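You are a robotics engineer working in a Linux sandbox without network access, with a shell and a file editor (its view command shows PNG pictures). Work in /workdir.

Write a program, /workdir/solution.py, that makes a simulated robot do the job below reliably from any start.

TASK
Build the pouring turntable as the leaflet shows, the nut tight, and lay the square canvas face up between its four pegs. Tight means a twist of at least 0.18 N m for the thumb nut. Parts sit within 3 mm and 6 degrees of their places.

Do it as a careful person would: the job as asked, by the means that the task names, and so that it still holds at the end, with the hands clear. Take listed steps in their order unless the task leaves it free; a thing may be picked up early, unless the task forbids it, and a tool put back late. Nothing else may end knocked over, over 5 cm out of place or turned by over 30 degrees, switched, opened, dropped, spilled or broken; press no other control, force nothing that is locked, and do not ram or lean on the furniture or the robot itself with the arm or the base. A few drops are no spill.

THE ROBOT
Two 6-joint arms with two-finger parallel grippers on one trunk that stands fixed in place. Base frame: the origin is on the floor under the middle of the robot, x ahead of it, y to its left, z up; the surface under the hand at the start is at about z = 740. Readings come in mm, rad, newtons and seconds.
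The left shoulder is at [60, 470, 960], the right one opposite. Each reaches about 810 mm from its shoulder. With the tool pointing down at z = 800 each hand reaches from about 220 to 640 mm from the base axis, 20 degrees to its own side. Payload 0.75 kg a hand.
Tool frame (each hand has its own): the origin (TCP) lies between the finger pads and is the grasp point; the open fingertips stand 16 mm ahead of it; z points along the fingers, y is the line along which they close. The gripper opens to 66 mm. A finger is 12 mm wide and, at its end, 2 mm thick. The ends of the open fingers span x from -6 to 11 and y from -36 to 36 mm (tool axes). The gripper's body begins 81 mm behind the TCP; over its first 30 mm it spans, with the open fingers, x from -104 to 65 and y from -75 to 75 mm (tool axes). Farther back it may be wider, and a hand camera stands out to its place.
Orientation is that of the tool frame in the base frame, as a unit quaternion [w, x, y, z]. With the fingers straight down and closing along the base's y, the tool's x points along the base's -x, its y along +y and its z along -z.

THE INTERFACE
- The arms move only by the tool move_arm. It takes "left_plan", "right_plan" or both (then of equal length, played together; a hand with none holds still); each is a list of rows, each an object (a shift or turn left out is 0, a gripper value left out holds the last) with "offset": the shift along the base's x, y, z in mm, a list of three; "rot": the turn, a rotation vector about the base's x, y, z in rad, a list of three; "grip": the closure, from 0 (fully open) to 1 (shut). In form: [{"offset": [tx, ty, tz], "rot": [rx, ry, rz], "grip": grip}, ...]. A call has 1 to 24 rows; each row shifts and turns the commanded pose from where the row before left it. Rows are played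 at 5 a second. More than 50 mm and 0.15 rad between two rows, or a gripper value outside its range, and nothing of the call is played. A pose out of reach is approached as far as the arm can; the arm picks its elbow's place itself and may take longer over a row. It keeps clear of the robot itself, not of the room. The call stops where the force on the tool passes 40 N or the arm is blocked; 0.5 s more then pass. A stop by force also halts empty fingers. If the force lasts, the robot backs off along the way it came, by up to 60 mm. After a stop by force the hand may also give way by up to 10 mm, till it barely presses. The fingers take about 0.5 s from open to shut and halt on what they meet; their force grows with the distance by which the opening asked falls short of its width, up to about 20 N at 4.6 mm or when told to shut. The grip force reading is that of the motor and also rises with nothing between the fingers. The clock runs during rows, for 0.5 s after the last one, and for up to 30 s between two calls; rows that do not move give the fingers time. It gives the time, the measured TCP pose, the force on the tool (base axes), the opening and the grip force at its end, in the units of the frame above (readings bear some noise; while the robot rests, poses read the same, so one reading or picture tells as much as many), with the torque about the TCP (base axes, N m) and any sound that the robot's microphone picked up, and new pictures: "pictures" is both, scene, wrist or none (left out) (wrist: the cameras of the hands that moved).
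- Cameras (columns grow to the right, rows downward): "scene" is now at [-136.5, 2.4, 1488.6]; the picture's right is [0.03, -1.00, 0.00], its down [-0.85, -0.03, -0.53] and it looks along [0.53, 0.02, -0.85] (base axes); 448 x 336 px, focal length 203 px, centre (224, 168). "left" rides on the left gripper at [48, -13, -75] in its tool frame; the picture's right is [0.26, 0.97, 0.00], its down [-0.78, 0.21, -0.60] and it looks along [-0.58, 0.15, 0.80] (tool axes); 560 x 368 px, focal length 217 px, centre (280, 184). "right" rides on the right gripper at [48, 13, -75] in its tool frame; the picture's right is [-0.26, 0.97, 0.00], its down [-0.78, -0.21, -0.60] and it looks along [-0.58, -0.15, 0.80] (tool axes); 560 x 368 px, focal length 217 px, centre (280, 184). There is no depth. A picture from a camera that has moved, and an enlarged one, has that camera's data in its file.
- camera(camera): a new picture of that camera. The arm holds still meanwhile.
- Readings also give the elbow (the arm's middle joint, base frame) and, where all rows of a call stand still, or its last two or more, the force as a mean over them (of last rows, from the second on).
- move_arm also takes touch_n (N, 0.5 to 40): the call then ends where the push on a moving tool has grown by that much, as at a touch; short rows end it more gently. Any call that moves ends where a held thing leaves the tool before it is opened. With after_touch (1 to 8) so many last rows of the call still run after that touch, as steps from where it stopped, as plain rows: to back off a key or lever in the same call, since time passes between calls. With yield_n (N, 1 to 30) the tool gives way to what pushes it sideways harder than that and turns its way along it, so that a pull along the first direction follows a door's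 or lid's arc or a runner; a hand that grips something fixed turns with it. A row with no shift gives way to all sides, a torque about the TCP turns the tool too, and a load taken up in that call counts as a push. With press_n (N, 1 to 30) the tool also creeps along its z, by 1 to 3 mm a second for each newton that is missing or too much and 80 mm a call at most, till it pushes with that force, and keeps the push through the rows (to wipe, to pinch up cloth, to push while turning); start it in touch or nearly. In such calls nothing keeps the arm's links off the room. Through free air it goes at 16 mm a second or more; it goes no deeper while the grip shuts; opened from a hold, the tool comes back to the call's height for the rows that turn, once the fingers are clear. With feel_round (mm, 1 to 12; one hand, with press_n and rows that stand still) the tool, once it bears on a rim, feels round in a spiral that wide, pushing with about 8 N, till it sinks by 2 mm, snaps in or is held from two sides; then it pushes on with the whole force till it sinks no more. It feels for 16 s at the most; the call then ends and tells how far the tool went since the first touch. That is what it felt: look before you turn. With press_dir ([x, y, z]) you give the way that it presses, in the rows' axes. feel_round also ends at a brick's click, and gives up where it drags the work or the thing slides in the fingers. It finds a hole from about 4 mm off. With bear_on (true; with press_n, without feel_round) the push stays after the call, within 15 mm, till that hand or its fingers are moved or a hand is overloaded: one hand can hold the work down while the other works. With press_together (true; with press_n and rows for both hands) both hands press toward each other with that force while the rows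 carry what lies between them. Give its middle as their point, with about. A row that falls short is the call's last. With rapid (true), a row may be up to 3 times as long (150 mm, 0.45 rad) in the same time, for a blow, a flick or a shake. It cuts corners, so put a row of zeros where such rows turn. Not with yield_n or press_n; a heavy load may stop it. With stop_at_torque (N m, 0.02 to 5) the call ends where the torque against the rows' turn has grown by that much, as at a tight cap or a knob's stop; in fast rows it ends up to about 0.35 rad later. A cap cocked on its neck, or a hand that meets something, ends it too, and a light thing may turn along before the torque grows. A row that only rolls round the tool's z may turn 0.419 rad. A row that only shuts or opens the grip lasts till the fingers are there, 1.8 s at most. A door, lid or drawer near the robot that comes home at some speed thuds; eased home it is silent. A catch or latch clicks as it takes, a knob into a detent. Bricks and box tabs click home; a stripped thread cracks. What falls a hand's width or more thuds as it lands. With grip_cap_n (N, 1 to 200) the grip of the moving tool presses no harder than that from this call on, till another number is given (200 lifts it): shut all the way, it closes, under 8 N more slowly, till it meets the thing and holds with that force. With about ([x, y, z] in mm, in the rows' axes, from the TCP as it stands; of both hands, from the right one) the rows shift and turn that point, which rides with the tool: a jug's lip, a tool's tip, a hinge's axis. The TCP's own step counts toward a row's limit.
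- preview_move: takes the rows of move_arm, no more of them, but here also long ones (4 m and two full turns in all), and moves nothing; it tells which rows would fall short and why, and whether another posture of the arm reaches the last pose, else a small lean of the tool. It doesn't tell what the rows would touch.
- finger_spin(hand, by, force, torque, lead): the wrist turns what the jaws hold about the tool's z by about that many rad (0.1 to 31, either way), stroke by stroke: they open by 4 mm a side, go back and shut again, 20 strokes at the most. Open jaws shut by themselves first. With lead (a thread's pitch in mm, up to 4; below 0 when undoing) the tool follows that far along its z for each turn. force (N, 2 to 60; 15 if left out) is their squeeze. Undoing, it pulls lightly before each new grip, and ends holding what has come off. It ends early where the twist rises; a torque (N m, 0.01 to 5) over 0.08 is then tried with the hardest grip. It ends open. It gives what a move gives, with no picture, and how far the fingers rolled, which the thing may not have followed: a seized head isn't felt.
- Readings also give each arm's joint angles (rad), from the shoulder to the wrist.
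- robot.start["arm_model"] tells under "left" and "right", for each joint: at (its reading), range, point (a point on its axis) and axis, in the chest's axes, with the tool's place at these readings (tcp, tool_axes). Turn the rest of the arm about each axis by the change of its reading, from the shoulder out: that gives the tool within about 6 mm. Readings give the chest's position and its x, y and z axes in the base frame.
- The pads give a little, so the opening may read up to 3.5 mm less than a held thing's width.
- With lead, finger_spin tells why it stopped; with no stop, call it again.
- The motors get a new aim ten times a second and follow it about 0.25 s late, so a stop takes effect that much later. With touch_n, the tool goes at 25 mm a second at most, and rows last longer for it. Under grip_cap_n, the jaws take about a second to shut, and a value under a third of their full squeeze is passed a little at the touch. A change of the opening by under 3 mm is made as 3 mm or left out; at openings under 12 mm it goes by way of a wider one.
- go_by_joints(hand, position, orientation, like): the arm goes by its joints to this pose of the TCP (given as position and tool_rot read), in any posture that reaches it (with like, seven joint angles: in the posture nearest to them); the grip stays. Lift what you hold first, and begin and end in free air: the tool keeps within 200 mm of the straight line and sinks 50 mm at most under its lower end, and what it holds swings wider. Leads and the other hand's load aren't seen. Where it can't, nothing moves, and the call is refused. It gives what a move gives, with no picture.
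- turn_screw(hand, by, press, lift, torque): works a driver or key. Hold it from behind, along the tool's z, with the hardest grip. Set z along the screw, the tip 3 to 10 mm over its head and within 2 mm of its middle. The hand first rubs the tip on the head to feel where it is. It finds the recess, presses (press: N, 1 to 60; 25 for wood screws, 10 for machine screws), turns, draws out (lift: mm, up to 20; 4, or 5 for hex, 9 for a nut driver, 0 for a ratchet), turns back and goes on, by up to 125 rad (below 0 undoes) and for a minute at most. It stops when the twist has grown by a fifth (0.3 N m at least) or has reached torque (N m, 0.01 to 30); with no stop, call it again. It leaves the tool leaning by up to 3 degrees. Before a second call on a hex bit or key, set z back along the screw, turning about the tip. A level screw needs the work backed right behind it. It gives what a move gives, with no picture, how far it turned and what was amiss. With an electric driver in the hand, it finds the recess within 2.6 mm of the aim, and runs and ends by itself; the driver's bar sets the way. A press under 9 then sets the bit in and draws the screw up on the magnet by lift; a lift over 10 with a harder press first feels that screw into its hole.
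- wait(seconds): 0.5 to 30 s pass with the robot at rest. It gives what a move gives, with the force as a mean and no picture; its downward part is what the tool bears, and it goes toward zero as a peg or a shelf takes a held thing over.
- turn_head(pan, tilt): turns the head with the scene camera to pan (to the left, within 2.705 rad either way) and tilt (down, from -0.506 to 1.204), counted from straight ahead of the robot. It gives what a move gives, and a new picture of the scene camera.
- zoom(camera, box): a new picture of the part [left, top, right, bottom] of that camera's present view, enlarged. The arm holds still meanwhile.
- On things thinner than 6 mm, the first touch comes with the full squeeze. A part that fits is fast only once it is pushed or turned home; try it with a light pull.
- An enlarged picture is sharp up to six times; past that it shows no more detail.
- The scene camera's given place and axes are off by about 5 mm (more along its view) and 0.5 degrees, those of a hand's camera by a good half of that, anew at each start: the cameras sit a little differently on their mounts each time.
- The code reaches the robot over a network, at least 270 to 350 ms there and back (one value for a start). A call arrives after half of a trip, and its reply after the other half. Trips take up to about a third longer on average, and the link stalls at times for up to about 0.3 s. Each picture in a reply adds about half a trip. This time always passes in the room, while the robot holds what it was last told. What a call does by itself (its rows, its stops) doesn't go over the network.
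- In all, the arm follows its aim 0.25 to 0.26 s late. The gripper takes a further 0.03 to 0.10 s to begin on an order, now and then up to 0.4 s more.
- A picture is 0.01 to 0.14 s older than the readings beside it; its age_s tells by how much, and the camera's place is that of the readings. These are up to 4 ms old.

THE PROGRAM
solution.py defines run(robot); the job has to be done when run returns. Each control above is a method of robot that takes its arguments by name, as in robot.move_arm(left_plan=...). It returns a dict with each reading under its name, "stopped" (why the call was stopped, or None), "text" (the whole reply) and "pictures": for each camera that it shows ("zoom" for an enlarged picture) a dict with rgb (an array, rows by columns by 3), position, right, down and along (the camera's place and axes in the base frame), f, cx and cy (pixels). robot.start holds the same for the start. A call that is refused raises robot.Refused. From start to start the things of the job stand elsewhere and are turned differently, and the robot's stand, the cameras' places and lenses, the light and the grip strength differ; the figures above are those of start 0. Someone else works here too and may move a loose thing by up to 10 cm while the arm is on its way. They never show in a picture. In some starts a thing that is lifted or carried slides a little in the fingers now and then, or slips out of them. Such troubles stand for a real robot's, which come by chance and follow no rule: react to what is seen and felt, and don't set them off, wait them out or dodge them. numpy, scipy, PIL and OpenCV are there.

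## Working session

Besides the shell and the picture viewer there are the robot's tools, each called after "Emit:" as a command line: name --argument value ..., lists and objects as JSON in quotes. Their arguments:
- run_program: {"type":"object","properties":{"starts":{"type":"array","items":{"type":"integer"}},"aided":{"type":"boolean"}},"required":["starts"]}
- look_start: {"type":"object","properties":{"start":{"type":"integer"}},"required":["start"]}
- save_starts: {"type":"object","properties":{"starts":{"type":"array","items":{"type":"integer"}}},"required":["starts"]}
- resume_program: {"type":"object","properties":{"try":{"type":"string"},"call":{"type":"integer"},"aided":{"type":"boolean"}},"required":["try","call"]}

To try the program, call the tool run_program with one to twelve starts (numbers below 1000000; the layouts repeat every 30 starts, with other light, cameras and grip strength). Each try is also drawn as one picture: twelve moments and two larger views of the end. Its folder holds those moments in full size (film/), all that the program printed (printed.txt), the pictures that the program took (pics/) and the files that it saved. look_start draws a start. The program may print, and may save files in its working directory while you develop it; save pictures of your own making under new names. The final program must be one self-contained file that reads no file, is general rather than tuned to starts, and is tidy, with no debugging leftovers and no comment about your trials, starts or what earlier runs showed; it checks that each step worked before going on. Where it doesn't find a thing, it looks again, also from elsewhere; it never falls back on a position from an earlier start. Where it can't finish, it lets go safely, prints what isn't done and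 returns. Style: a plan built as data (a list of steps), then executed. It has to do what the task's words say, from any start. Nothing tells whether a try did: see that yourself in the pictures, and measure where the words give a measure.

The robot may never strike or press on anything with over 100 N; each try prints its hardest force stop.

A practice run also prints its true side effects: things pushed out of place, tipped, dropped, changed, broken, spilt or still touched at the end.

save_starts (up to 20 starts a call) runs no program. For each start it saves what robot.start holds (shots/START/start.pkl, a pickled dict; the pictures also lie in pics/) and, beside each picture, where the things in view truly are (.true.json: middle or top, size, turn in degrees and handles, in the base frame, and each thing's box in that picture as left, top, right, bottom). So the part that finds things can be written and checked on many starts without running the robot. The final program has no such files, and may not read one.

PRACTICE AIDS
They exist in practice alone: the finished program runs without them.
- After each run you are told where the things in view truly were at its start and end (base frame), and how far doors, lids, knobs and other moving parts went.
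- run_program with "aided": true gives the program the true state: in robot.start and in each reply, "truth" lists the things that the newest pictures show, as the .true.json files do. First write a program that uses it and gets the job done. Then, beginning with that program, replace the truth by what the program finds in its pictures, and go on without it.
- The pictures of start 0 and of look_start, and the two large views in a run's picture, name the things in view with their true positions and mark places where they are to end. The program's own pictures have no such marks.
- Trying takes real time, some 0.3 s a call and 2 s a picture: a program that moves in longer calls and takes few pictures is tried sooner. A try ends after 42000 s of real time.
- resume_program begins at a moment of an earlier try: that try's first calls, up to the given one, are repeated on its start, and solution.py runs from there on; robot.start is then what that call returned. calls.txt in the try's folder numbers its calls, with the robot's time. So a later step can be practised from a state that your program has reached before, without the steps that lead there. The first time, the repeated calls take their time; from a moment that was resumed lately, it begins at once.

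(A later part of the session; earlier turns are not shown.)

```bash
cd /workdir && sed -n 330,620p src/85_skills.py; cat src/90_plan.py
```

```text
        self.bench.make_way(giver)
        self.bench.travel(giver, meeting @ inverse(thing.local))
        giver.hover(meeting @ inverse(thing.local))
        giver.gripper.makes_way = False
        move = plan_move(self.bench, thing, thing.pose, seat, leans, turns_beside(thing, giver.hold))
        if move is None:
            raise Trouble(f"the {thing.name} cannot be taken over")
        dlog('pass', meeting[:3, 3], giver.arm.q, round(move.cost, 2))
        self.seize(move)
        giver.held = None
        giver.arm.relax()
        giver.set_gap(GRIPS[thing.name].opening)
        giver.go(giver.tool.pose @ shift(z=-45))
        giver.gripper.makes_way = True
        self.bench.park(giver)
        self.check_grip(taker)
        return taker

    def drag_out(self, arm, seat):
        """Draws a cross arm that has no room for a grip round it to a better place, if it can."""
        drag = arm.shape.period and plan_drag(self.bench, arm, seat)
        if not drag:
            return False
        hand, hold, way = drag
        dlog('drag', hand.side, way)
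        self.approach(hand, arm, shift(z=3) @ hold, 0)
        start = hand.tool.pose
        hand.nudge((0, 0, -4))
        hand.go(pose(t=way) @ hand.tool.pose, speed=5, **LIGHT_PRESS)
        hand.arm.relax()
        arm.local = pose(t=(hand.tool.pose[:3, 3] - start[:3, 3]) * (1, 1, 0)) @ arm.local
        self.world.loosen(arm, [4, 4, 0, 0, 0, 0.15])
        hand.rise(45)
        self.see(hand, arm)
        return True

    def relay(self, thing, seat, leans):
        """Sets a thing down where it can be gripped anew for its seat, if it can."""
        for stop in free_seats(self.bench, thing, seat.pose)[:40:2]:
            move = plan_move(self.bench, thing, stop.pose, seat, leans) and plan_move(self.bench, thing, thing.pose, stop)
            if move:
                dlog('relay', move.hand.side, stop.pose[:2, 3])
                self.pick(move)
                self.put(move.hand, stop)
                return True
        return False

    # ------------------------------------------------------------ the steps' skills

    def find_parts(self):
        self.bench.survey()
        if not self.bench["foot"].known:
            raise Trouble("no foot is to be found")

    def mount(self, name, seat):
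        height = self.find_in_seat(name, seat)
        thing = self.bench.occupant(name, seat)
        if height is None:
            self.put(self.take(name, seat), seat)
        elif height > 2 and thing.shape.period:
            self.world.hand_over(thing, None)
            self.put(self.take(name, seat), seat)
        elif height > 2:
            self.press_down(thing, seat)

    def slide_foot(self):
        """Slides the foot by its hub to where both hands can work on it."""
        foot, hub = self.bench["foot"], self.bench["hub"]
        for _ in range(3):
            shove = plan_shove(self.bench)
            if shove is None:
                return
            hand, hold, way = shove
            dlog('shove', hand.side, way)
            self.approach(hand, hub, hold, GRIPS["hub"].opening)
            start = hand.tool.pose
            try:
                hand.set_gap(0)
                hand.haul(pose(t=way) @ start)
            finally:
                hand.arm.relax()
                hand.set_gap(hand.OPEN)
                foot.local = pose(t=(hand.tool.pose[:3, 3] - start[:3, 3]) * (1, 1, 0)) @ foot.local
                self.world.loosen(foot, [4, 4, 0, 0, 0, 0])
            hand.rise(45)
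            self.see(hand, foot, hub)

    def set_on_stud(self, name, seat):
        """Sets the nut on the tip of the stud. If it slides down instead of resting on the thread, it is turned over."""
        nut, start = self.bench[name], seat.place @ shift(z=seat.depth - 1)
        height = self.find_in_seat(name, seat)
        for _ in range(3):
            if height is not None and (self.threaded or height > 3.3):
                self.threaded = True
                return
            if height is not None:
                flipped = nut.pose @ shift(z=nut.shape.height) @ turn_y(math.pi)
                self.world.put(nut, None, flipped, [2, 2, 1, 0.01, 0.01, 0])
            self.threaded = False
            hand = self.take(name, seat, UPRIGHT)
            self.insert(hand, Seat(seat.base, start, depth=3, home=2.8, drop=-1), tries=1)
            self.let_go(hand, Seat(seat.base, start))
            hand.rise(35)
            height = self.gauge(hand, nut, seat, [0])
            if height is None:
                raise Trouble("the nut does not stay on the stud")
        raise Trouble("the nut's thread does not take")

    def tighten(self, name, seat):
        """Screws the nut tight with one hand, while the other keeps the turntable still."""
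        nut = self.bench[name]
        move, (arm, hold) = plan_tightening(self.bench)
        hand, helper = move.hand, self.bench.other(move.hand)
        dlog('tighten', hand.side, round(move.cost, 2))
        self.approach(helper, arm, hold, BRACE_GAP)
        helper.set_gap(GRIPS[arm.name].width + 8)
        helper.gripper.makes_way = False
        self.approach(hand, nut, move.hold, GRIPS[name].opening)
        twist = self.spin_tight(hand, nut, seat)
        hand.rise(35)
        if not self.is_down(hand, nut, seat):
            raise Trouble("the nut is not right down")
        print(f"The nut is tight at {twist:.2f} N m.")
        helper.gripper.makes_way = True
        helper.arm.relax()
        helper.set_gap(BRACE_GAP)
        self.bench.park(hand)
        helper.rise(40)
        self.bench.level_turntable()
        arms = self.bench["blue arm"], self.bench["pink arm"]
        self.see(self.bench.watch(arms, 220, [helper]), *arms)
        self.bench.park(helper)

    def spin_tight(self, hand, nut, seat):
        """Turns the nut stroke by stroke till it takes the full twist; gives that twist."""
        (_, hold), = holds(nut, UPRIGHT)
        frictions = []
        for _ in range(STROKES):
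            if seat.miss(hand.tool)[2] < 21:
                hand.rise(6)
            hand.roll(-STROKE)
            frictions.append(abs(hand.arm.twist))
            self.see(hand, nut, close_up=True)
            dlog('   nut', seat.miss(nut), tr('nut', 'hub', 'blue arm'), 'tool', seat.miss(hand.tool), 'friction %.2f' % frictions[-1])
            goal = pose(t=nut.pose[:3, 3]) @ turn_z(heading(hand.tool.pose @ inverse(hold))) @ hold
            hand.hover(shift(z=np.clip(hand.tool.pose[2, 3] - goal[2, 3], 1, 10)) @ goal, 2)
            hand.settle(goal, 0.6)
            height = seat.miss(nut)[2]
            twist = self.stroke(hand, height > 3, min(np.median(frictions), 0.2))
            hand.arm.relax()
            hand.set_gap(GRIPS["nut"].opening + 4)
            self.world.put(nut, seat.base, seat.place @ shift(z=max(0, height - 0.4)), [0.2, 0.2, 1, 0.005, 0.005, 0])
            self.bench.let_spin(0.05)
            if twist >= NUT_TORQUE:
                return twist
        raise Trouble("the nut does not get tight")

    @staticmethod
    def stroke(hand, runs_free, friction):
        """Grips the nut and turns it till the wrist is at its end or the nut is tight.

        A nut that runs free is turned in one go and kept down on its thread, else part by part.
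        Gives the lesser of the last two twists that the wrist bore beyond its own friction.
        """
        hand.set_gap(0)
        twists, part, options = [0, 0], *((2 * STROKE, LIGHT_PRESS) if runs_free else (0.42, {}))
        dlog('   stroke', hand.arm.gap, 'tool', hand.tool.pose[:3, 3])
        while hand.arm.gap > GRIPS["nut"].width - 5:
            if hand.arm.q[5] > STROKE - 0.1 or min(twists[-2:]) >= NUT_TORQUE:
                return min(twists[-2:])
            if hand.roll(min(STROKE, hand.arm.q[5] + (0.14 if twists[-1] > 0.6 * NUT_TORQUE else part)), **options):
                break
            twists.append(hand.arm.twist - friction)
            LOG[-1] += f' | {twists[-1]:.2f} g{hand.arm.gap} z{hand.tool.pose[2,3]:.1f}'
        raise Trouble("the nut is not between the fingers")

    def take_canvas(self, seat):
        """Slips a hand over the canvas's edge and lifts it, with the other hand ready to watch its seat."""
        canvas = self.bench["canvas"]
        move, start = plan_canvas_move(self.bench, seat)
        hand = move.hand
        dlog('canvas', hand.side, round(move.cost, 2), start[:3, 3], start[:3, 2])
        self.slip_in(hand, canvas, start, hand.OPEN)
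        level = shift(z=CANVAS_LIFT) @ canvas.pose @ move.hold
        self.bench.canvas_way = level, canvas.pose @ start
        self.grasp(move, np.eye(4), [3, 0.5, 4, 0.04, 0.06, 0.04], askew=15)
        hand.go(level, speed=6)
        self.check_grip(hand)
        return hand

    def lay_canvas(self, name, seat):
        """Lowers the canvas between the pegs, as seen by both hands' cameras, and draws the hand out from under it."""
        canvas, pegs = self.bench[name], self.bench.all("peg")
        height = self.find_in_seat(name, seat)
        if height is not None and height < 2 and seat.twist(canvas) < 0.07:
            return
        if height is not None:
            self.world.hand_over(canvas, None)
        if not canvas.known:
            raise Trouble("no canvas is to be found")
        hand = next((hand for hand in self.bench.hands if hand.held), None) or plan_canvas_move(self.bench, seat)[0].hand
        watcher = self.bench.watch(pegs, 250, [self.bench.other(hand)])
        watcher.gripper.makes_way = False
        self.see(watcher, seat.base, *pegs, close_up=True)
        if not hand.held:
            hand = self.take_canvas(seat)
        goal = self.aim(hand, seat)
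        self.bench.travel(hand, goal(seat.depth + 25))
        for height in (seat.depth + 20, seat.depth + 6, seat.depth + 4, 8, 2):
            self.see(watcher, canvas, close_up=True, covered=(seat.base,))
            self.see(hand, canvas, covered=(seat.base,))
            dlog('   canvas', seat.miss(canvas), round(tilt(canvas.pose), 3), round(seat.twist(canvas), 3), hand.arm.force, tr('canvas'))
            hand.hover(goal(height), 1.5)
        hand.nudge((0, 0, -3))
        self.see(watcher, canvas, close_up=True, covered=(seat.base,))
        dlog('   canvas', seat.miss(canvas), round(tilt(canvas.pose), 3), round(seat.twist(canvas), 3), hand.arm.force, tr('canvas'))
        self.let_go(hand, seat)
        self.world.loosen(canvas, [1, 1, 0, 0.01, 0.01, 0.02])
        hand.go(backed_off(hand.tool.pose, 50))
        self.bench.park(hand)
        if not self.is_down(watcher, canvas, seat) or seat.twist(canvas) > 0.07:
            raise Trouble("the canvas is not right down")
        dlog('   canvas', seat.miss(canvas), round(tilt(canvas.pose), 3), round(seat.twist(canvas), 3), tr('canvas'))
        watcher.gripper.makes_way = True
        self.bench.park(watcher)

    # ------------------------------------------------------------ after a mishap

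    def set_down(self, hand):
        """Puts the part that a hand holds on the bare table, by touch."""
        thing = hand.held
        self.world.put(thing, hand.tool, inverse(hand.hold), np.zeros(6))
        stops = free_seats(self.bench, thing, hand.tool.pose)
        if lean_of(hand.hold) > 1:
            rest = tool_pose((0, 0, thing.shape.radius)) @ thing.local
            stops = [Seat(None, stop.place @ rest, turns=[pose()]) for stop in stops]
        stop = next((stop for stop in stops if plan_put(hand, thing, inverse(thing.local), stop)[0] < BARELY), None)
        if stop is None:
            raise Trouble(f"there is no place to put the {thing.name} down")
        goal = self.aim(hand, stop)
        self.bench.travel(hand, goal(70))
        hand.go(goal(20 + 0.3 * thing.shape.radius))
        self.lower(hand, stop, max(hand.arm.force[2], 1.0))
        self.let_go(hand, stop)
        hand.withdraw()
        self.bench.lose(thing)

    def put_canvas_back(self, hand):
        """Takes the canvas back by the way it came."""
        level, start = self.bench.canvas_way
        self.bench.travel(hand, level)
        hand.go(start, speed=6)
        hand.arm.relax()
        hand.set_gap(hand.OPEN)
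        self.bench.lose(hand.held)
        hand.held = None
        hand.go(backed_off(start, 55))

    def is_caught(self, thing):
        """Whether this is the nut on its stud or a peg in its hole, so that lifting it might lift the turntable."""
        x, y, z = apply(inverse(self.bench["hub"].pose), thing.pose[:3, 3])
        return (thing.name == "nut" and math.hypot(x, y) < 4 and z < SHAPES["hub"].height + 3.5
                or thing.name == "peg" and abs(math.hypot(x, y) - HOLE_REACH) < 7 and 15 < z < 36)

    def clear_hands(self, keep=""):
        """Takes both hands out of the work. They put down what they hold, unless it is the part to keep."""
        for hand in self.bench.hands:
            hand.mishaps.append(hand.tool.pose)
            hand.arm.relax()
            if hand.held and (hand.arm.gap < 3 or self.is_caught(hand.held)):
                self.bench.lose(hand.held)
                hand.held = None
            if not hand.held and hand.squeezing and hand.arm.gap >= 3:
                hand.set_gap(hand.arm.gap + 15)
            hand.withdraw()
            hand.gripper.makes_way = True
        self.bench.level_turntable()
        for hand in self.bench.hands:
            if hand.held and not (hand.held.name == keep and self.grips(hand)):
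                self.bench.make_way(hand)
                (self.put_canvas_back if hand.held.name == "canvas" else self.set_down)(hand)
        for hand in self.bench.hands:
            self.bench.park(hand)


# ---------------------------------------------------------------- the job

@dataclass
class Step:
    """One step of the job; if it places a part, with the part that bears it and its seat there."""
    what: str
    skill: object
    part: str = ""
    base: str = ""
    seat: Seat = None

    def seat_on(self, bench):
        return replace(self.seat, base=bench[self.base])

    def carry_out(self, builder):
        self.skill(builder, *((self.part, self.seat_on(builder.bench)) if self.part else ()))

    def holds(self, bench):
        return not self.part or bench.occupant(self.part, self.seat_on(bench)) is not None


# A push on a cross arm's end tips the hub on its spindle; this is that motion, seen from the end hole.
TIPPING = shift(-70, 0, -21) @ turn_y(0.095) @ shift(70, 0, 21)

PLAN = [
    Step("find the parts", Builder.find_parts),
    Step("put the thrust bearing on the spindle", Builder.mount, "bearing", "foot",
         Seat(None, shift(z=30), depth=32, home=25)),
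    Step("put the hub on the spindle", Builder.mount, "hub", "foot",
         Seat(None, shift(z=41), depth=21, home=14)),
    Step("slide the foot within reach of both hands", Builder.slide_foot),
    Step("put the blue arm on the stud", Builder.mount, "blue arm", "hub",
         Seat(None, shift(z=28) @ turn_z(0.45), depth=23, home=14, turns=QUARTER_TURNS)),
    Step("put the pink arm across it", Builder.mount, "pink arm", "blue arm",
         Seat(None, turn_z(math.pi / 2), depth=16, home=4, turns=HALF_TURNS)),
    Step("put the washer on the stud", Builder.mount, "washer", "hub",
         Seat(None, shift(z=42), depth=9, home=11, drop=6)),
    Step("set the thumb nut on the stud", Builder.set_on_stud, "nut", "hub", Seat(None, shift(z=44), depth=7)),
    Step("screw the thumb nut tight", Builder.tighten, "nut", "hub", Seat(None, shift(z=44), depth=7)),
    *[Step(f"put a peg into the {which} hole of the {arm}", Builder.mount, "peg", arm,
           Seat(None, end @ shift(HOLE_REACH, 0, 2), depth=12, home=6.5, push=18, give=TIPPING))
      for arm in ("blue arm", "pink arm") for which, end in zip(("first", "second"), HALF_TURNS[::-1])],
    Step("lay the canvas between the pegs", Builder.lay_canvas, "canvas", "blue arm",
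         Seat(None, shift(z=26), depth=14, turns=QUARTER_TURNS)),
]
TRIES = 6       # for each step


def run(robot):
    builder, mishaps = Builder(robot), (Trouble, robot.Refused)
    finished, failures, unsure = set(), [0] * len(PLAN), False
    while pending := [n for n, step in enumerate(PLAN) if n not in finished or not step.holds(builder.bench)]:
        n = pending[0]
        if failures[n] == TRIES:
            with contextlib.suppress(*mishaps):
                builder.clear_hands()
            print("Not done:", "; ".join(PLAN[n].what for n in pending))
            return
        try:
            if unsure:
                dlog('== recover')
                builder.clear_hands(keep=PLAN[n].part if failures[n] < 2 or PLAN[n].part == "canvas" else "")
                builder.find_parts()
                unsure = False
                continue
            dlog('==', PLAN[n].what, PLAN[n].part)
            finished.discard(n)
            PLAN[n].carry_out(builder)
            finished.add(n)
        except mishaps as mishap:
            dlog('!! TROUBLE', mishap)
            print(f"Trying to {PLAN[n].what}: {mishap}.")
            failures[n] += 1
            unsure = True
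    print("The turntable is built and the canvas lies on it.")
```

```bash
cd /workdir && cat src/70_bench.py
```

```text
# ---------------------------------------------------------------- the bench

# The things in the order in which they are sought, each with what it is laid out on, and how high.
STOCK = [("canvas", None, 40), ("foot", None, 0), ("leaflet", None, 0), ("blue arm", None, 0), ("pink arm", None, 0),
         ("peg block", None, 0), ("washer board", None, 0), ("hub", None, 0), ("bearing", None, 0),
         *[("peg", "peg block", 4)] * 4, ("nut", "washer board", 8), ("washer", "washer board", 16)]
ARMS = ("blue arm", "pink arm")
TOPPLERS = ("hub", "peg")
SMALL_PARTS = ("hub", "bearing", "peg", "nut", "washer")
LANDINGS = ("washer board", "peg block", "foot", "pink arm", "blue arm", "canvas")      # what those may fall on

# Where the left hand looks from, mirrored for the right: x, y, yaw, lean.
LOOKOUTS = [(330, 300, -1.1, 0.0), (300, 200, 0.0, 0.55), (340, 200, 0.9, -0.2), (300, 20, 0.0, 0.55),
            (300, 380, 0.0, 0.55), (450, 300, 1.57, 0.3), (450, 150, 1.57, 0.3), (450, 150, -1.57, 0.3)]


def tool_pose(point, yaw=0.0, lean=0.0):
    """The tool with its pads at a point, turned by yaw and leaning about its closing axis."""
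    return pose(t=point) @ turn_z(yaw) @ turn_y(math.pi + lean) @ pose(t=-PAD)


def shows_notch(name, T):
    """Whether a cross arm at this pose has its notch up."""
    return (name == "blue arm") == (tilt(T) < math.pi / 2)


def footprint(thing, T):
    return apply(T, shape_points(thing.shape))


class Room:
    """The things as obstacles, where they are now."""

    def __init__(self, world, skip=(), also=()):
        self.things = [(thing, thing.pose, inverse(thing.pose)) for thing in world.things
                       if thing.known and not thing.makes_way and thing not in skip or thing in also]

    def distances(self, points, within=60.0):
        """From each point to the nearest thing, up to within."""
        least = np.full(len(points), within)
        for thing, T, back in self.things:
            near = ((points - T[:3, 3]) ** 2).sum(1) < (math.hypot(thing.shape.radius, thing.shape.height) + within) ** 2
            if near.any():
                local = apply(back, points[near])
                least[near] = np.min([least[near]] + [solid.distance(local) for solid in thing.shape.solids], 0)
        return least

    def clearance(self, hand, q, cloud):
        """The room that a hand has to spare at these joint angles."""
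        points, margins = cloud
        true = apply(hand.true_pose(q), points)
        spare = np.minimum(self.distances(true, 40.0), true[:, 2] - TABLE) - margins
        as_read = apply(hand.kinematics.tool(q), points) - (0, 0, TABLE)
        return min(spare.min(), SHAPES["deck"].solids[0].distance(as_read).min() - 3)


class Bench:
    """Keeps track of all that stands on the table, and moves the hands among it."""

    def __init__(self, robot):
        self.robot, self.world = robot, World()
        self.left, self.right = self.hands = [Hand(self.world, robot, side) for side in SIDES]
        head = Frame(self.world, None, np.eye(4), np.zeros(6))
        self.scene = Camera(self.world, robot, "scene", head, np.eye(4), [4, 4, 7, 0.009, 0.009, 0.009])
        self.stock = {Thing(self.world, name, SHAPES[name]): laid_out for name, *laid_out in STOCK}
        self.deck, self.stand, self.rib, self.stud = (Thing(self.world, name, SHAPES[name])
                                                      for name in ("deck", "stand", "rib", "stud"))
        self.world.put(self.deck, None, shift(z=TABLE), np.zeros(6))
        self.calibrated = False
        self.leads = []         # names and poses of what may be a missing thing
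        self.decoys = []        # those at which a close look showed none
        self.handled = set()    # the things that a hand has been at, and that may thus have fallen
        self.canvas_way = None  # the tool's poses when it had lifted the canvas, and when it gripped it
        self.doubted = {}       # whether a thing that went astray has yet to be seen plainly

    def __getitem__(self, name):
        return self.all(name)[0]

    def all(self, name):
        return [thing for thing in self.stock if thing.name == name]

    def free_hands(self):
        return [hand for hand in self.hands if hand.gripper.makes_way]

    def empty_hands(self):
        return [hand for hand in self.free_hands() if not hand.held]

    def other(self, hand):
        return self.left if hand is self.right else self.right

    def occupant(self, name, seat):
        return next((thing for thing in self.all(name)
                     if thing.parent is seat.base and apart(thing.local, seat.place) < 10), None)

    def in_block(self, peg):
        return abs(peg.pose[2, 3] - TABLE - 4) < 2.5 and tilt(peg.pose) < 0.1

    def forget(self, thing):
        thing.parent, thing.known = None, False

    def lose(self, thing):
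        """Forgets where a thing is, and notes the place under it as the first one to search."""
        self.leads.append((thing.name, shift(z=min(0, TABLE + 60 - thing.pose[2, 3])) @ thing.pose))
        self.forget(thing)

    def is_on_rib(self, T):
        return self.rib.known and np.linalg.norm(T[:3, 3] - apply(self.rib.pose, (0, 0, 8))) < 7

    def is_on_turntable(self, thing):
        return thing.pose[2, 3] > TABLE + 55 and apart(thing.pose, self["foot"].pose) < 115

    def misleads(self, name, T):
        return sum(name == other and apart(T, place) < 20 for other, place in self.decoys)

    def missing(self):
        return [thing for thing in self.stock if not thing.known and thing.name != "leaflet"]

    # ------------------------------------------------------------ seeing

    def look(self, hand, *wanted, close_up=False):
        """Takes a picture with a hand's camera; tells how the things fit it."""
        part = None
        if close_up:
            points = np.vstack([footprint(thing, thing.pose) for thing in wanted])
            part = hand.camera.frame_points(points, 30)
        self.view = hand.camera.shoot(part)
        self.world.fit(self.view, hand.gripper)
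        return self.study(self.view, wanted)

    def study(self, view, wanted=()):
        """Fits the known things to a picture, the wanted ones last and with more care."""
        eye = view.camera.pose[:3, 3]
        size = {thing: view.focal * min(thing.shape.radius, 50) / np.linalg.norm(thing.pose[:3, 3] - eye)
                for thing in self.stock if thing.known and thing.name != "leaflet"}
        for thing in size:
            if thing.parent is None:
                self.world.loosen(thing, [0.1, 0.1, 0, 0, 0, 0.001 * bool(thing.shape.period)])
        self.world.align(view, [thing for thing in size if size[thing] > 5])
        others = sorted((thing for thing in size if size[thing] > 9 and thing not in wanted), key=size.get, reverse=True)
        matches = {thing: self.world.fit(view, thing) for thing in others}
        if self["hub"].parent is self["foot"] and view.camera is not self.scene:
            self.world.put(self.stud, self["hub"], np.eye(4), np.zeros(6))
            self.world.loosen(self["hub"], [0.1, 0.1, 0, 0.002, 0.002, 0])
            matches[self.stud] = self.world.fit(view, self.stud)
            self.forget(self.stud)
        return matches | {thing: self.fit_with_care(view, thing) for thing in wanted}

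    def fit_with_care(self, view, thing):
        """Fits a thing, and takes it to have moved a little if it then fits clearly better."""
        plain = self.world.fit(view, thing, commit=False)
        if plain.seen > 0.2 and (plain.score < 0.62 or not plain):
            before = self.world.covariance.copy()
            if any(thing is hand.held for hand in self.hands):
                self.world.loosen(thing, [3, 0.3, 3, 0.02, 0.15, 0.03], inverse(thing.local) @ pose(t=PAD))
            elif thing.parent is None:
                self.world.loosen(thing, [5, 5, 0.5, 0.003, 0.003, 0.1 * bool(thing.shape.period)])
            elif thing.name in ("blue arm", "pink arm", "peg", "canvas"):
                self.let_spin(0.15)
            loose = self.world.fit(view, thing, commit=False)
            if not loose or loose.score < max(0.5, plain.score + 0.08 * bool(plain)):
                self.world.covariance = before
        return self.world.fit(view, thing)

    def let_spin(self, angle):
        """Allows for the turntable having turned by about this much."""
        if self["blue arm"].parent is self["hub"]:
            self.world.loosen(self["blue arm"], [0, 0, 0, 0, 0, angle])

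    def level_turntable(self):
        """Takes the turntable, which tips a little under a hand, to stand level again, turned as it is."""
        for thing in (self[name] for name in ("hub", "blue arm", "pink arm") if self[name].root is self["foot"]):
            self.world.put(thing, thing.parent, shift(z=thing.local[2, 3]) @ turn_z(heading(thing.local)),
                           [0.2, 0.2, 0.15, 0.003, 0.003, 0.006 * bool(thing.shape.period)])
        self.let_spin(0.04)

    def place_at(self, thing, T, level):
        """Takes a thing to be near a pose; level is whether it stands flat there."""
        spread = [0.4, 0.003, 0.003, 0.08 * bool(thing.shape.period)] if level else [1.5, 0.1, 0.1, 0.2]
        middle = pose(t=apply(T, (0, 0, thing.shape.height / 2)))
        self.world.put(thing, None, T, [25, 25, *spread], inverse(T) @ middle)

    def landings(self, thing):
        """What a thing may be on, likeliest first, each with the height at which it is then."""
        name, level = self.stock[thing]
        places = [(self[name] if name else None, TABLE + level), (None, TABLE)]
        if thing.name in SMALL_PARTS:
            places += [(self[other], apply(self[other].pose, (0, 0, SHAPES[other].face[2] - 5 * (other == "foot")))[2])
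                       for other in LANDINGS if other == name or thing in self.handled]
        return [(support, z) for support, z in dict.fromkeys(places) if support is None or support.known]

    def guesses(self, view, thing, support, z):
        """Poses in which a picture may show a thing at this height, each with whether it lies flat."""
        shape, thing.known = thing.shape, False
        guesses = [(T, support is not self["foot"]) for T in self.world.candidates(view, thing, z, support)]
        yaws = np.arange(0, 6.2, shape.period or math.pi / 6)
        may_lie = thing.name in TOPPLERS or thing in self.handled
        for angle in shape.rests if may_lie and abs(z - TABLE - 4) > 1 else ():
            rest = lying(shape, angle)
            rise = apply(rest, (0, 0, shape.middle))[2] - (shape.middle if shape.period else shape.face[2])
            guesses += [(shift(z=-rise) @ T @ turn_z(yaw) @ rest, angle == math.pi)
                        for T in self.world.candidates(view, thing, z + rise, support)[:2]
                        if view.is_near(T) or thing.name in TOPPLERS for yaw in yaws]
        middle = lambda T: apply(inverse(support.pose) @ T, (0, 0, shape.height / 2))[:2]
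        return [(T, level) for T, level in guesses if support is None or support.shape.covers(*middle(T), 5)]

    def discover(self, views, thing):
        """Seeks a thing all over these pictures, and takes the pose that fits best."""
        wide = 6.5 if thing.name == "hub" else 3        # its colour merges with its shadow
        keyed = bool(thing.shape.period)
        searches = {True: [wide, wide, 0, 0, 0, 0.04 * keyed], False: [2.5, 2.5, 2.5, 0.1, 0.1 - 0.06 * keyed, 0.04 * keyed]}
        half = min(thing.shape.face[:2]) / 2
        core = lattice((-half, half, 3), (-half, half, 3), [max(4, thing.shape.middle)] * 2 + [1])
        most, best, leads = 0.4, None, []
        for support, z in self.landings(thing):
            bearers = [self["hub"], self["washer"]] if z > TABLE + 60 else []
            room = Room(self.world, [support, self.rib, self.stand, *bearers] + [o for o in self.stock if o.root is thing])
            is_free = lambda T, overlap: thing.name == "leaflet" or (
                room.distances(footprint(thing, T)).min() > -overlap and room.distances(apply(T, core)).min() > -2.5)
            for view in views if most <= 0.55 else ():
                for T, level in self.guesses(view, thing, support, z):
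                    if not is_free(T, 10):
                        continue
                    self.place_at(thing, T, level)
                    match = self.world.fit(view, thing, searches[level], commit=False)
                    merit = match.score - 0.1 if thing.name == "leaflet" else match.score * math.sqrt(match.seen)
                    merit -= (0.04 if keyed else 0.12) * (not level) + 0.2 * (not view.is_near(T)) * self.misleads(thing.name, T)
                    if match and thing.name in ARMS:
                        evidence = self.world.notch_evidence(view, thing, match.pose)
                        evidence *= 1 if shows_notch(thing.name, T) else -1
                        merit += 0.6 * min(0, evidence - 0.2 * (tilt(T) > 1))
                    HYPO.append((thing.name, merit, bool(match), level, z, match.pose))
                    leads.append((merit, T))
                    if match and merit > most and is_free(match.pose, 5):
                        most, best = merit, (view, T, level)
        thing.known = False
        if best:
            seen_in, T, level = best
            dlog('  merit', round(most, 2), 'tilt', round(math.degrees(tilt(T))))
            self.place_at(thing, T, level)
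            whole = self.world.fit(seen_in, thing, searches[level]).seen > 0.7
            plain = whole and seen_in.is_near(T)
            for view in views:
                if view is not seen_in:
                    self.world.fit(view, thing)
            self.add_support(thing)
            self.doubted[thing] = not plain if self.calibrated else keyed and not whole
            if plain:
                self.decoys = [(name, place) for name, place in self.decoys if name != thing.name or apart(place, T) > 20]
        elif leads:
            self.leads.append((thing.name, max(leads, key=lambda lead: lead[0])[1]))

    def examine(self, thing):
        """Finds out from close by on what a thing is, and whether it stands or how it lies."""
        T = thing.pose
        try:
            hand = self.watch([thing], 125 + 0.5 * thing.shape.radius, self.empty_hands())
        finally:
            self.forget(thing)
        part = hand.camera.frame_points(footprint(thing, T), 45)
        self.look(hand)
        self.discover([self.view, hand.camera.shoot(part)], thing)
        if not thing.known or apart(thing.pose, T) > 20:
            self.decoys.append((thing.name, T))

    def follow_leads(self):
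        """Takes a close look at each place that may hold a missing thing."""
        while self.leads:
            name, T = self.leads.pop(0)
            thing = next((thing for thing in self.missing() if thing.name == name), None)
            if thing and self.misleads(name, T) < 2:
                dlog('  lead', name, T[:3, 3].round())
                self.place_at(thing, T, True)
                count = len(self.decoys)
                with contextlib.suppress(Trouble):
                    self.examine(thing)
                if not thing.known and len(self.decoys) == count:
                    self.decoys.append((name, T))

    def find_spin(self, views):
        """Finds how far the turntable has turned."""
        arm, search, tries = self["blue arm"], [2, 2, 0, 0, 0, 0.05], []
        before = arm.local
        self.let_spin(0.1)
        for view, angle in itertools.product(views, np.arange(-1.55, 1.6, 0.1)):
            arm.local = before @ turn_z(angle)
            match = self.world.fit(view, arm, search, commit=False)
            tries.append((bool(match) * match.score * math.sqrt(match.seen), view, arm.local))
        merit, view, local = max(tries, key=lambda one: one[0])
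        arm.local = local if merit > 0.4 else before
        self.world.fit(view, arm, search)

    def add_support(self, thing):
        """Notes the stand under the canvas and the rib under the washer, which are hard to see."""
        x, y, z = thing.pose[:3, 3]
        if thing.name == "canvas" and z > TABLE + 30 and not self.stand.known:
            yaw = math.pi / 2 + wrap(heading(thing.pose), math.pi / 2)
            self.world.put(self.stand, None, shift(x, y, TABLE) @ turn_z(yaw), np.zeros(6))
        if thing.name == "washer" and abs(z - TABLE - 16) < 3 and not self.rib.known:
            self.world.put(self.rib, None, shift(x, y, z - 8) @ turn_z(heading(self["washer board"].pose)), np.zeros(6))

    def survey(self):
        """Looks over the whole table, with the hands' cameras too while something is missing."""
        for hand in self.hands:
            self.park(hand)
        self.scene.note(camera_pose(self.robot.turn_head(pan=0, tilt=1.0)["pictures"]["scene"]))
        parts = [self.scene.frame_points([(x, y + aside, TABLE) for x in (210, 720) for aside in (-170, 170)], 0)
                 for y in (300, 0, -300)]
        views = [self.scene.shoot(part) for part in parts]
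        studies = [self.study(view) for view in views]
        for thing in self.stock:
            matches = [study[thing] for study in studies if thing in study]
            if thing.parent is None and not any(matches) and any(match.seen > 0.7 for match in matches):
                self.lose(thing)
        for thing in self.stock:
            if not thing.known:
                self.discover(views, thing)
        if self["blue arm"].parent is self["hub"] and not any(study.get(self["blue arm"]) for study in studies):
            self.find_spin(views)
        for hand in () if self.calibrated else self.hands:
            for lookout, gap in zip(LOOKOUTS, (66, 35, 15)):
                self.look_out(hand, *lookout, gap)
        self.calibrated = True
        self.follow_leads()
        for hand, lookout in itertools.product(self.empty_hands(), LOOKOUTS[1:]):
            if self.missing():
                self.look_out(hand, *lookout, hand.OPEN)
                self.follow_leads()
        for hand in self.hands:
            self.park(hand)

    def look_out(self, hand, x, y, yaw, lean, gap):
        T = tool_pose((x, y * hand.sign, 920), yaw * hand.sign, lean)
        if hand.joints_for(T) is not None:
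            self.make_way(hand)
            self.travel(hand, T, gap)
            self.look(hand)
            for thing in self.missing():
                self.discover([self.view], thing)

    def watch(self, things, distance, hands):
        """Brings the best of these hands to where its camera sees the things."""
        hand, where = plan_view(self, hands, things, distance)
        self.make_way(hand)
        self.travel(hand, where, hand.OPEN)
        return hand

    # ------------------------------------------------------------ moving

    def travel(self, hand, goal, gap=None):
        """Takes a hand to a pose through free air, no higher and no farther round than is needed."""
        here, start, end = hand.tool.pose, hand.arm.q, hand.joints_for(goal)
        if end is None:
            raise Trouble(f"the {hand.side} hand does not reach there")
        room = Room(self.world, [hand.held], [self.other(hand).gripper])
        cloud = hand.cloud(max(hand.arm.gap, gap or 0), hand.held)
        enough = min(12, *(room.clearance(hand, q, cloud) - 1 for q in (start, end)))
        best, most = None, min(enough, 0) - 2
        for (out, back), rise in itertools.product(((0, 0), (0, 90), (90, 0)), (0, 25, 50, 80, 120, 170)):
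            ends = here @ shift(z=-out), goal @ shift(z=-back)
            top = max(T[2, 3] for T in ends) + rise
            up, over = (shift(z=top - T[2, 3]) @ T for T in ends)
            stops = [q for q in map(hand.joints_toward, [ends[0]] * bool(out) + [up, over] + [ends[1]] * bool(back))
                     if q is not None]
            way = [q for a, b in itertools.pairwise([start, *stops, end])
                   for q in np.linspace(a, b, 2 + int(np.abs(b - a).max() / 0.04))[1:]]
            spare = min(room.clearance(hand, q, cloud) for q in way)
            if spare > most:
                best, most = stops, spare
            if most >= enough:
                break
        if best is None:
            raise Trouble(f"no free way for the {hand.side} hand")
        hand.follow([q for q in best for _ in range(2)] + [end], gap=gap)

    def make_way(self, hand):
        if self.other(hand).gripper.makes_way:
            self.park(self.other(hand))

    def park(self, hand):
        """Takes a hand out of the way; with the canvas, which is kept level, back to where it lifted it."""
        goal = self.canvas_way[0] if hand.held is self["canvas"] else tool_pose((330, 450 * hand.sign, 970))
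        if np.linalg.norm(hand.tool.pose[:3, 3] - goal[:3, 3]) > 50:
            self.travel(hand, goal)
```

```bash
cd /workdir && sed -n 1,150p runs/057_start60/log.txt | cut -c1-200 | grep -n -i "pink" | head -40
```

```text
13:  discover pink arm None  
35:  discover pink arm None  
37:  discover pink arm None  
39:  discover pink arm None  
41:  discover pink arm None  (0, 0):0.20!
43:  discover pink arm None  (0, 0):0.84
45:  discover pink arm None  (0, 0):0.48
46:  lead pink arm [ 228. -306.  740.]
48:  discover pink arm None  (0, 0):0.37
49:  lead pink arm [ 198. -198.  740.]
51:  discover pink arm None  (0, 0):0.22
52:  lead pink arm [ 204. -216.  740.]
54:  discover pink arm None  (0, 0):0.18
55:  lead pink arm [ 213. -303.  740.]
57:  discover pink arm None  (0, 0):0.38
59:  discover pink arm None  
61:  discover pink arm None  
63:  discover pink arm None  (0, 0):0.45
64:  lead pink arm [ 201. -195.  740.]
66:  discover pink arm None  (0, 0):0.02
68:  discover pink arm None  
70:  discover pink arm None  
72:  discover pink arm None  
74:  discover pink arm None  
76:  discover pink arm None  (0, 0):0.24
78:  discover pink arm None  (0, 0):0.04
80:  discover pink arm None  (0, 0):0.21
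82:  discover pink arm None  (0, 0):0.22!
83:  lead pink arm [213. -99. 740.]
85:  discover pink arm None  (0, 0):0.17
86:  lead pink arm [ 207. -303.  740.]
88:  discover pink arm None  
90:  discover pink arm None  (0, 0):0.21
92:  discover pink arm None  
94:  discover pink arm None  (0, 0):0.32
95:  lead pink arm [ 204. -135.  740.]
97:  discover pink arm None  
148:== put the pink arm across it pink arm
149:#231 pic67 right: pink arm! 0.19/0.9, *foot 0.76/0.3(-1.5,-2.2,0.5), *blue arm 0.75/1.1(-0.9,-1.9,0.3)
150:#232 pic68 right: foot 0.70/0.8(-1.5,-2.1,0.5), *pink arm! 0.16/1.2(183.0,185.0,69.2)
```

```bash
cd /workdir && cat src/50_world.py | sed -n 60,380p
```

```text
    def root(self):
        """The lowest of the things that this one is mounted on."""
        return self.parent.root if isinstance(self.parent, Thing) else self


@dataclass
class Match:
    """How a thing's model fits a picture."""
    score: float = 0.0
    seen: float = 0.0       # the share of its edges that is in view
    surprise: float = 0.0   # how far it is from where it was expected, in standard deviations
    good: bool = False
    pose: np.ndarray = None

    def __bool__(self):
        return bool(self.good)


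class World:
    """The Kalman filter over all frames."""

    def __init__(self):
        self.frames, self.things, self.covariance = [], [], np.zeros((0, 0))

    def add(self, frame, spread):
        old = len(self.covariance)
        self.covariance = np.pad(self.covariance, (0, len(spread)))
        self.covariance[old:, old:] = np.diag(np.square(spread))
        self.frames.append(frame)
        if isinstance(frame, Thing):
            self.things.append(frame)
        return slice(old, old + len(spread))

    def loosen(self, frame, spread, axes=None):
        """Adds doubt about a frame; axes is the pose, in that frame, in which spread is meant."""
        A = np.eye(len(spread)) if axes is None else adjoint(axes)
        self.covariance[frame.slots, frame.slots] += A @ np.diag(np.square(spread)) @ A.T

    def put(self, thing, parent, local, spread, axes=None):
        """Gives a thing a new place, forgetting the old one."""
        thing.parent, thing.local, thing.known = parent, local, True
        self.covariance[thing.slots] = self.covariance[:, thing.slots] = 0
        self.loosen(thing, spread, axes)

    def hand_over(self, thing, parent):
        """Lets a thing ride on another frame from where it is."""
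        T, J = thing.pose, thing.jacobian()
        F = np.eye(len(self.covariance))
        F[thing.slots] = adjoint(inverse(T)) @ (J if parent is None else J - parent.jacobian())
        self.covariance = F @ self.covariance @ F.T
        thing.parent, thing.local = parent, T if parent is None else inverse(parent.pose) @ T

    def pin(self, thing, axis, value, spread):
        """Takes in that one coordinate of a thing on its parent is known."""
        column = self.covariance[:, thing.slots.start + axis]
        gain = column / (column[thing.slots.start + axis] + spread ** 2)
        self.covariance = self.covariance - np.outer(gain, column)
        self.restore(self.snapshot(), gain * (value - thing.local[axis, 3]))

    def fade(self, frame, spread, keep):
        """Lets a frame's estimate fade toward none, with that spread."""
        frame.local = from_twist(keep * to_twist(frame.local))
        self.covariance[frame.slots] *= keep
        self.covariance[:, frame.slots] *= keep
        self.loosen(frame, np.array(spread) * math.sqrt(1 - keep ** 2))

    def snapshot(self):
        return [frame.local for frame in self.frames]

    def restore(self, snapshot, change=None):
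        for frame, local in zip(self.frames, snapshot):
            frame.local = local
            if change is not None:
                frame.correct(change[frame.slots])

    @staticmethod
    def relative(thing, other):
        """How the thing moves against another frame, in its own axes, with each entry of the filter."""
        return adjoint(inverse(thing.pose)) @ (thing.jacobian() - other.jacobian())

    def in_sight(self, view, points, skip=()):
        """Which points of the base frame are in the picture and not behind something."""
        camera = view.camera.pose
        visible = view.shows(apply(inverse(camera), points))
        for other in self.things:
            if other in skip or not other.known or not visible.any():
                continue
            back = inverse(other.pose)
            near, eye = apply(back, points[visible]), apply(back, camera[:3, 3])
            rays = eye - near
            share = np.clip(-(near * rays).sum(1) / (rays * rays).sum(1), 0, 1)
            if np.linalg.norm(near + share[:, None] * rays, axis=1).min() > other.shape.radius + other.shape.height:
                continue
            grow = 1.0 if other.name == "gripper" else -0.12
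            visible[visible] = ~np.any([solid.hides(near, rays, grow) for solid in other.shape.solids], 0)
        return visible

    def outline(self, view, thing):
        """Points and tangents of the thing's edges that should be seen, and their share of all."""
        shape, flip = thing.shape, np.eye(4)
        if shape.reverse and apply(inverse(thing.pose), view.camera.pose[:3, 3])[2] < 0:
            shape, flip = SHAPES[shape.reverse], shift(z=shape.height) @ turn_x(math.pi)
        eye = apply(inverse(thing.pose @ flip), view.camera.pose[:3, 3])
        density = view.focal / max(np.linalg.norm(eye), 30) / 4
        counts = [int(np.clip(edge.length * density, 4, 70)) for edge in shape.edges]
        samples = [edge.sample((np.arange(n) + 0.5) / n, eye) for edge, n in zip(shape.edges, counts)]
        points, tangents = (np.vstack(part) for part in zip(*samples))
        if thing.name == "gripper":
            facing = np.ones(len(points), bool)
        else:
            facing = ~np.any([solid.hides(points, eye - points, -0.12) for solid in shape.solids], 0)
        lengths = np.repeat([edge.length / n for edge, n in zip(shape.edges, counts)], counts)[facing]
        points, tangents = apply(flip, points[facing]), tangents[facing] @ flip[:3, :3].T
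        visible = self.in_sight(view, apply(thing.pose, points), skip=[thing])
        return points[visible], tangents[visible], lengths[visible].sum() / (lengths.sum() + 1e-9)

    @staticmethod
    def linearise(view, M, points, tangents):
        """Pixels and normals of edge points, and how the pixels move with a twist of the thing."""
        at = apply(M, points)
        lens = np.zeros((len(at), 2, 3))
        lens[:, 0, 0] = lens[:, 1, 1] = 1
        lens[:, :, 2] = -at[:, :2] / at[:, 2:]
        lens = lens * (view.focal / at[:, 2])[:, None, None] @ M[:3, :3]
        along = np.einsum("nij,nj->ni", lens, tangents)
        normals = np.c_[-along[:, 1], along[:, 0]] / (np.linalg.norm(along, axis=1)[:, None] + 1e-9)
        motion = np.concatenate([lens, np.cross(points[:, None], lens)], axis=2)
        return view.project(at), normals, motion, np.einsum("ni,nij->nj", normals, motion)

    @staticmethod
    def sweep(view, pixels, normals, motion, rows, doubt):
        """Searches the likely twists on a grid; gives the best and the grid's step in pixels."""
        values, vectors = np.linalg.eigh(doubt)
        root = vectors * np.sqrt(np.maximum(values, 0))
        _, spreads, ways = np.linalg.svd(rows @ root / math.sqrt(len(rows)), full_matrices=False)
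        spreads, ways = spreads[:6], ways[:6]
        if spreads[0] < 1.5:
            return None, 0.0
        step = 1.5
        while np.prod(2 * np.floor(3.2 * spreads / step) + 1) > 6000:
            step *= 1.25
        ranges = [np.arange(-n, n + 1) * step / max(s, 1e-9)
                  for s, n in zip(spreads, np.floor(3.2 * spreads / step))]
        grid = np.stack(np.meshgrid(*ranges), -1).reshape(-1, len(ranges))
        grid = grid[np.linalg.norm(grid, axis=1) < 3.6]
        twists = grid @ ways @ root.T
        some = np.linspace(0, len(pixels) - 1, min(len(pixels), 200)).astype(int)
        moved = pixels[some] + np.einsum("nij,kj->kni", motion[some], twists)
        support = view.edge_support(moved, normals[some], min(6, max(1, round(step * 0.6))))
        return twists[(support - 0.006 * (grid ** 2).sum(1)).argmax()], step

    def align(self, view, things):
        """Finds roughly how a camera stands, from all these things at once."""
        for _ in range(3):
            parts = []
            for thing in things:
                points, tangents, _ = self.outline(view, thing)
                if len(points) >= 8:
                    M, H = inverse(view.camera.pose) @ thing.pose, self.relative(thing, view.camera)
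                    pixels, normals, motion, rows = self.linearise(view, M, points, tangents)
                    parts.append((pixels, normals, motion @ H, rows @ H))
            if len(parts) < 3:
                return
            pixels, normals, motion, rows = map(np.concatenate, zip(*parts))
            P = self.covariance
            if ((rows @ P) * rows).sum(1).mean() < 4 ** 2:
                return
            change, step = self.sweep(view, pixels, normals, motion, rows, P)
            information = rows.T @ rows / len(rows) / (0.7 * step) ** 2
            self.restore(self.snapshot(), change)
            P = np.linalg.solve(np.eye(len(P)) + P @ information, P)
            self.covariance = (P + P.T) / 2

    def fit(self, view, thing, search=None, commit=True):
        """Fits the thing's edges to a picture and, if they fit, learns from it.

        search is the spread of the search in the thing's axes, if not that of the filter.
        """
        points, tangents, seen = self.outline(view, thing)
        if len(points) < 12 or (thing.parent is None and seen < (0.08 if search is None else 0.15)):
            return Match()
        eye = apply(inverse(thing.pose), view.camera.pose[:3, 3])
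        pixel = np.linalg.norm(eye) / view.focal
        size = min(thing.shape.radius, 40)
        slack = np.diag([0.05 ** 2 + (0.15 * pixel) ** 2] * 3 + [(0.1 / size) ** 2 + (0.3 * pixel / size) ** 2] * 3)
        slack[:3, :3] += np.outer(eye, eye) * ((0.02 ** 2 + (0.15 * pixel) ** 2) / size ** 2)
        slack += np.diag(np.square(view.camera.SLACK))
        before, P = self.snapshot(), self.covariance
        change, own = np.zeros(len(P)), np.zeros(6)
        H = self.relative(thing, view.camera)
        doubt = H @ P @ H.T + slack if search is None else np.diag(np.square(search))
        spreads, sweeps = [2.5, 1.8, 1.3, 1.0, 1.0], 3
        while spreads:
            M = inverse(view.camera.pose) @ thing.pose @ from_twist(own)
            pixels, normals, motion, rows = self.linearise(view, M, points, tangents)
            twist, step = self.sweep(view, pixels, normals, motion, rows, doubt) if sweeps else (None, 0)
            if twist is not None:
                information = rows.T @ rows / len(rows) / (0.4 * step) ** 2
                pull = information @ twist
                doubt = doubt @ np.linalg.inv(np.eye(6) + information / 4 @ doubt)
                sweeps -= 1
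            else:
                sweeps, spread = 0, spreads.pop(0)
                distance, weight = view.nearest_edges(pixels, normals, spread)
                information = rows.T @ (rows * weight[:, None]) / spread ** 2
                pull = rows.T @ (weight * distance) / spread ** 2
            H = self.relative(thing, view.camera)
            prior = H @ P @ H.T + slack
            gain = np.linalg.inv(np.eye(6) + information @ prior)
            push = gain @ (pull + information @ (H @ change + own))
            change, own = P @ H.T @ push, slack @ push
            self.restore(before, change)
            if sweeps or len(spreads) == 3:
                points, tangents, _ = self.outline(view, thing)
                if len(points) < 12:
                    self.restore(before)
                    return Match(seen=seen)
        match = Match(float(weight.mean()), seen, math.sqrt(max(push @ prior @ push, 0)), pose=thing.pose)
        any_colour = thing.shape.colour in METALS and (search is None or match.score > 0.72)
        match.good = match.score > 0.33 and match.surprise < 6 and (any_colour or self.has_colour(view, thing))
        if match.good and commit:
            P = P - P @ H.T @ gain @ information @ H @ P
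            self.covariance = (P + P.T) / 2
        else:
            self.restore(before)
        return match

    def has_colour(self, view, thing):
        shape = thing.shape
        if not shape.colour or thing.name == "leaflet":
            return True
        x, y = np.mgrid[-1:1:11j, -1:1:11j].reshape(2, -1) * np.array(shape.face[:2])[:, None]
        on_face = shape.covers(x, y, -1.5) & (np.hypot(x, y) > shape.inner + 1)
        points = apply(thing.pose, np.c_[x, y, 0 * x + shape.face[2]][on_face])
        points = points[self.in_sight(view, points)]
        return len(points) < 6 or shows_colour(view.colours(points), shape.colour, False).mean() > 0.4

    def notch_evidence(self, view, arm, T):
        """How much better the middle of a cross arm at this pose fits a notch than a plain face."""
        face = T if tilt(T) < math.pi / 2 else T @ shift(z=14) @ turn_x(math.pi)
        edges = [Line((-13, y, 0), (13, y, 0)) for y in (-15, 15)] + [Circle(4.5, 0)]
        points, tangents = map(np.vstack, zip(*(edge.sample(np.arange(12) / 12, None) for edge in edges)))
        supports = []
        for level in (face @ shift(z=6.7), face @ shift(z=14)):
            pixels, normals, *_ = self.linearise(view, inverse(view.camera.pose) @ level, points, tangents)
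            supports.append(view.nearest_edges(pixels, normals, 1.2)[1])
        return np.mean((supports[0] - supports[1]) * self.in_sight(view, apply(face @ shift(z=10), points), [arm]))

    def balance(self, view):
        """Sets a picture's colour gains by the bare table; False if too little of it is seen."""
        camera = view.camera.pose
        pixels = np.mgrid[0.05:0.95:24j, 0.05:0.95:16j].reshape(2, -1).T * view.size
        rays = np.c_[(pixels - view.centre) / view.focal, np.ones(len(pixels))] @ camera[:3, :3].T
        rays = rays[rays[:, 2] < -0.1]
        points = camera[:3, 3] + rays * ((TABLE + 0.5 - camera[2, 3]) / rays[:, 2:])
        points = points[(np.abs(points[:, 0] - 410) < 210) & (np.abs(points[:, 1]) < 480)]
        points = points[self.in_sight(view, points)]
        if len(points) < 30:
            return False
        view.gains = np.ones(3)
        view.gains = np.array([140, 95, 65]) / np.maximum(np.median(view.colours(points), 0), 5)
        return True

    def candidates(self, view, thing, level, support):
        """Places at which a thing that stands on that level might be, by its colour, best first."""
        shape = thing.shape
        cell = 1.5 if shape.radius < 30 else 3.0
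        x, y = np.mgrid[150:798:cell, -552:552:cell]
        points = np.stack([x, y, np.full(x.shape, level + shape.face[2] + 0.5)], -1)
        eye, stride = view.camera.pose[:3, 3], round(6 / cell)
        some = points[stride // 2::stride, stride // 2::stride]
        rays = some.reshape(-1, 3) - eye
        ground = [other for other in self.things if other.shape.colour == "wood"
                  or support and other.root is support.root and other.shape.colour != shape.colour]
        valid = self.in_sight(view, eye + rays * (TABLE - eye[2]) / rays[:, 2:], skip=ground + [thing])
        valid &= view.focal > 0.42 * np.linalg.norm(rays, axis=1)
        valid = np.kron(valid.reshape(some.shape[:2]), np.ones((stride, stride), bool)).ravel()
        points = points.reshape(-1, 3)
        valid[valid] = view.shows(apply(inverse(view.camera.pose), points[valid]))
        if valid.sum() < 50:
            return []
        hit = np.zeros(x.size, np.float32)
        hit[valid] = shows_colour(view.colours(points[valid]), shape.colour, True)
        if hit.sum() * cell ** 2 < 0.5 * shape.face[0] * shape.face[1]:
            return []
        hit, valid = hit.reshape(x.shape), valid.reshape(x.shape).astype(np.float32)
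        rim = min(20, 0.3 * shape.radius + 3)
        half = int((shape.radius + 2 * rim) / cell)
        u, v = np.mgrid[-half:half + 1, -half:half + 1] * cell
        best, yaws = np.full(x.shape, -1.0), np.zeros(x.shape)
        angles = np.arange(0, shape.period, 8 / shape.radius) if shape.period else [0.0]
        for yaw in np.arange(-0.5, 0.5, 0.03) if thing.name == "leaflet" else angles:
            a, b = u * math.cos(yaw) + v * math.sin(yaw), v * math.cos(yaw) - u * math.sin(yaw)
            inside = shape.covers(a, b) & (np.hypot(a, b) >= shape.inner)
            around = shape.covers(a, b, rim + 2) & ~shape.covers(a, b, 2)
            if thing.name == "leaflet":
                inside, around = inside & (a > 0), (inside & (a < -3)) | (around & (a > 0) & (a < shape.face[0]))
            (sum_in, seen_in), (sum_out, seen_out) = (
                [cv2.filter2D(image, -1, (mask / mask.sum()).astype(np.float32), borderType=cv2.BORDER_CONSTANT)
                 for image in (hit, valid)] for mask in (inside, around))
            score = sum_in / (seen_in + 0.03) - 0.8 * sum_out / (seen_out + 0.03)
            score = np.where(seen_in > 0.45, score, -1)
            yaws[score > best] = yaw
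            best = np.maximum(best, score)
        found = []
        while len(found) < 4 and best.max() > 0.3:
            at = np.unravel_index(best.argmax(), best.shape)
            found.append(shift(x[at], y[at], level) @ turn_z(yaws[at]))
            best[np.hypot(x - x[at], y - y[at]) < shape.radius] = -1
        return found
```

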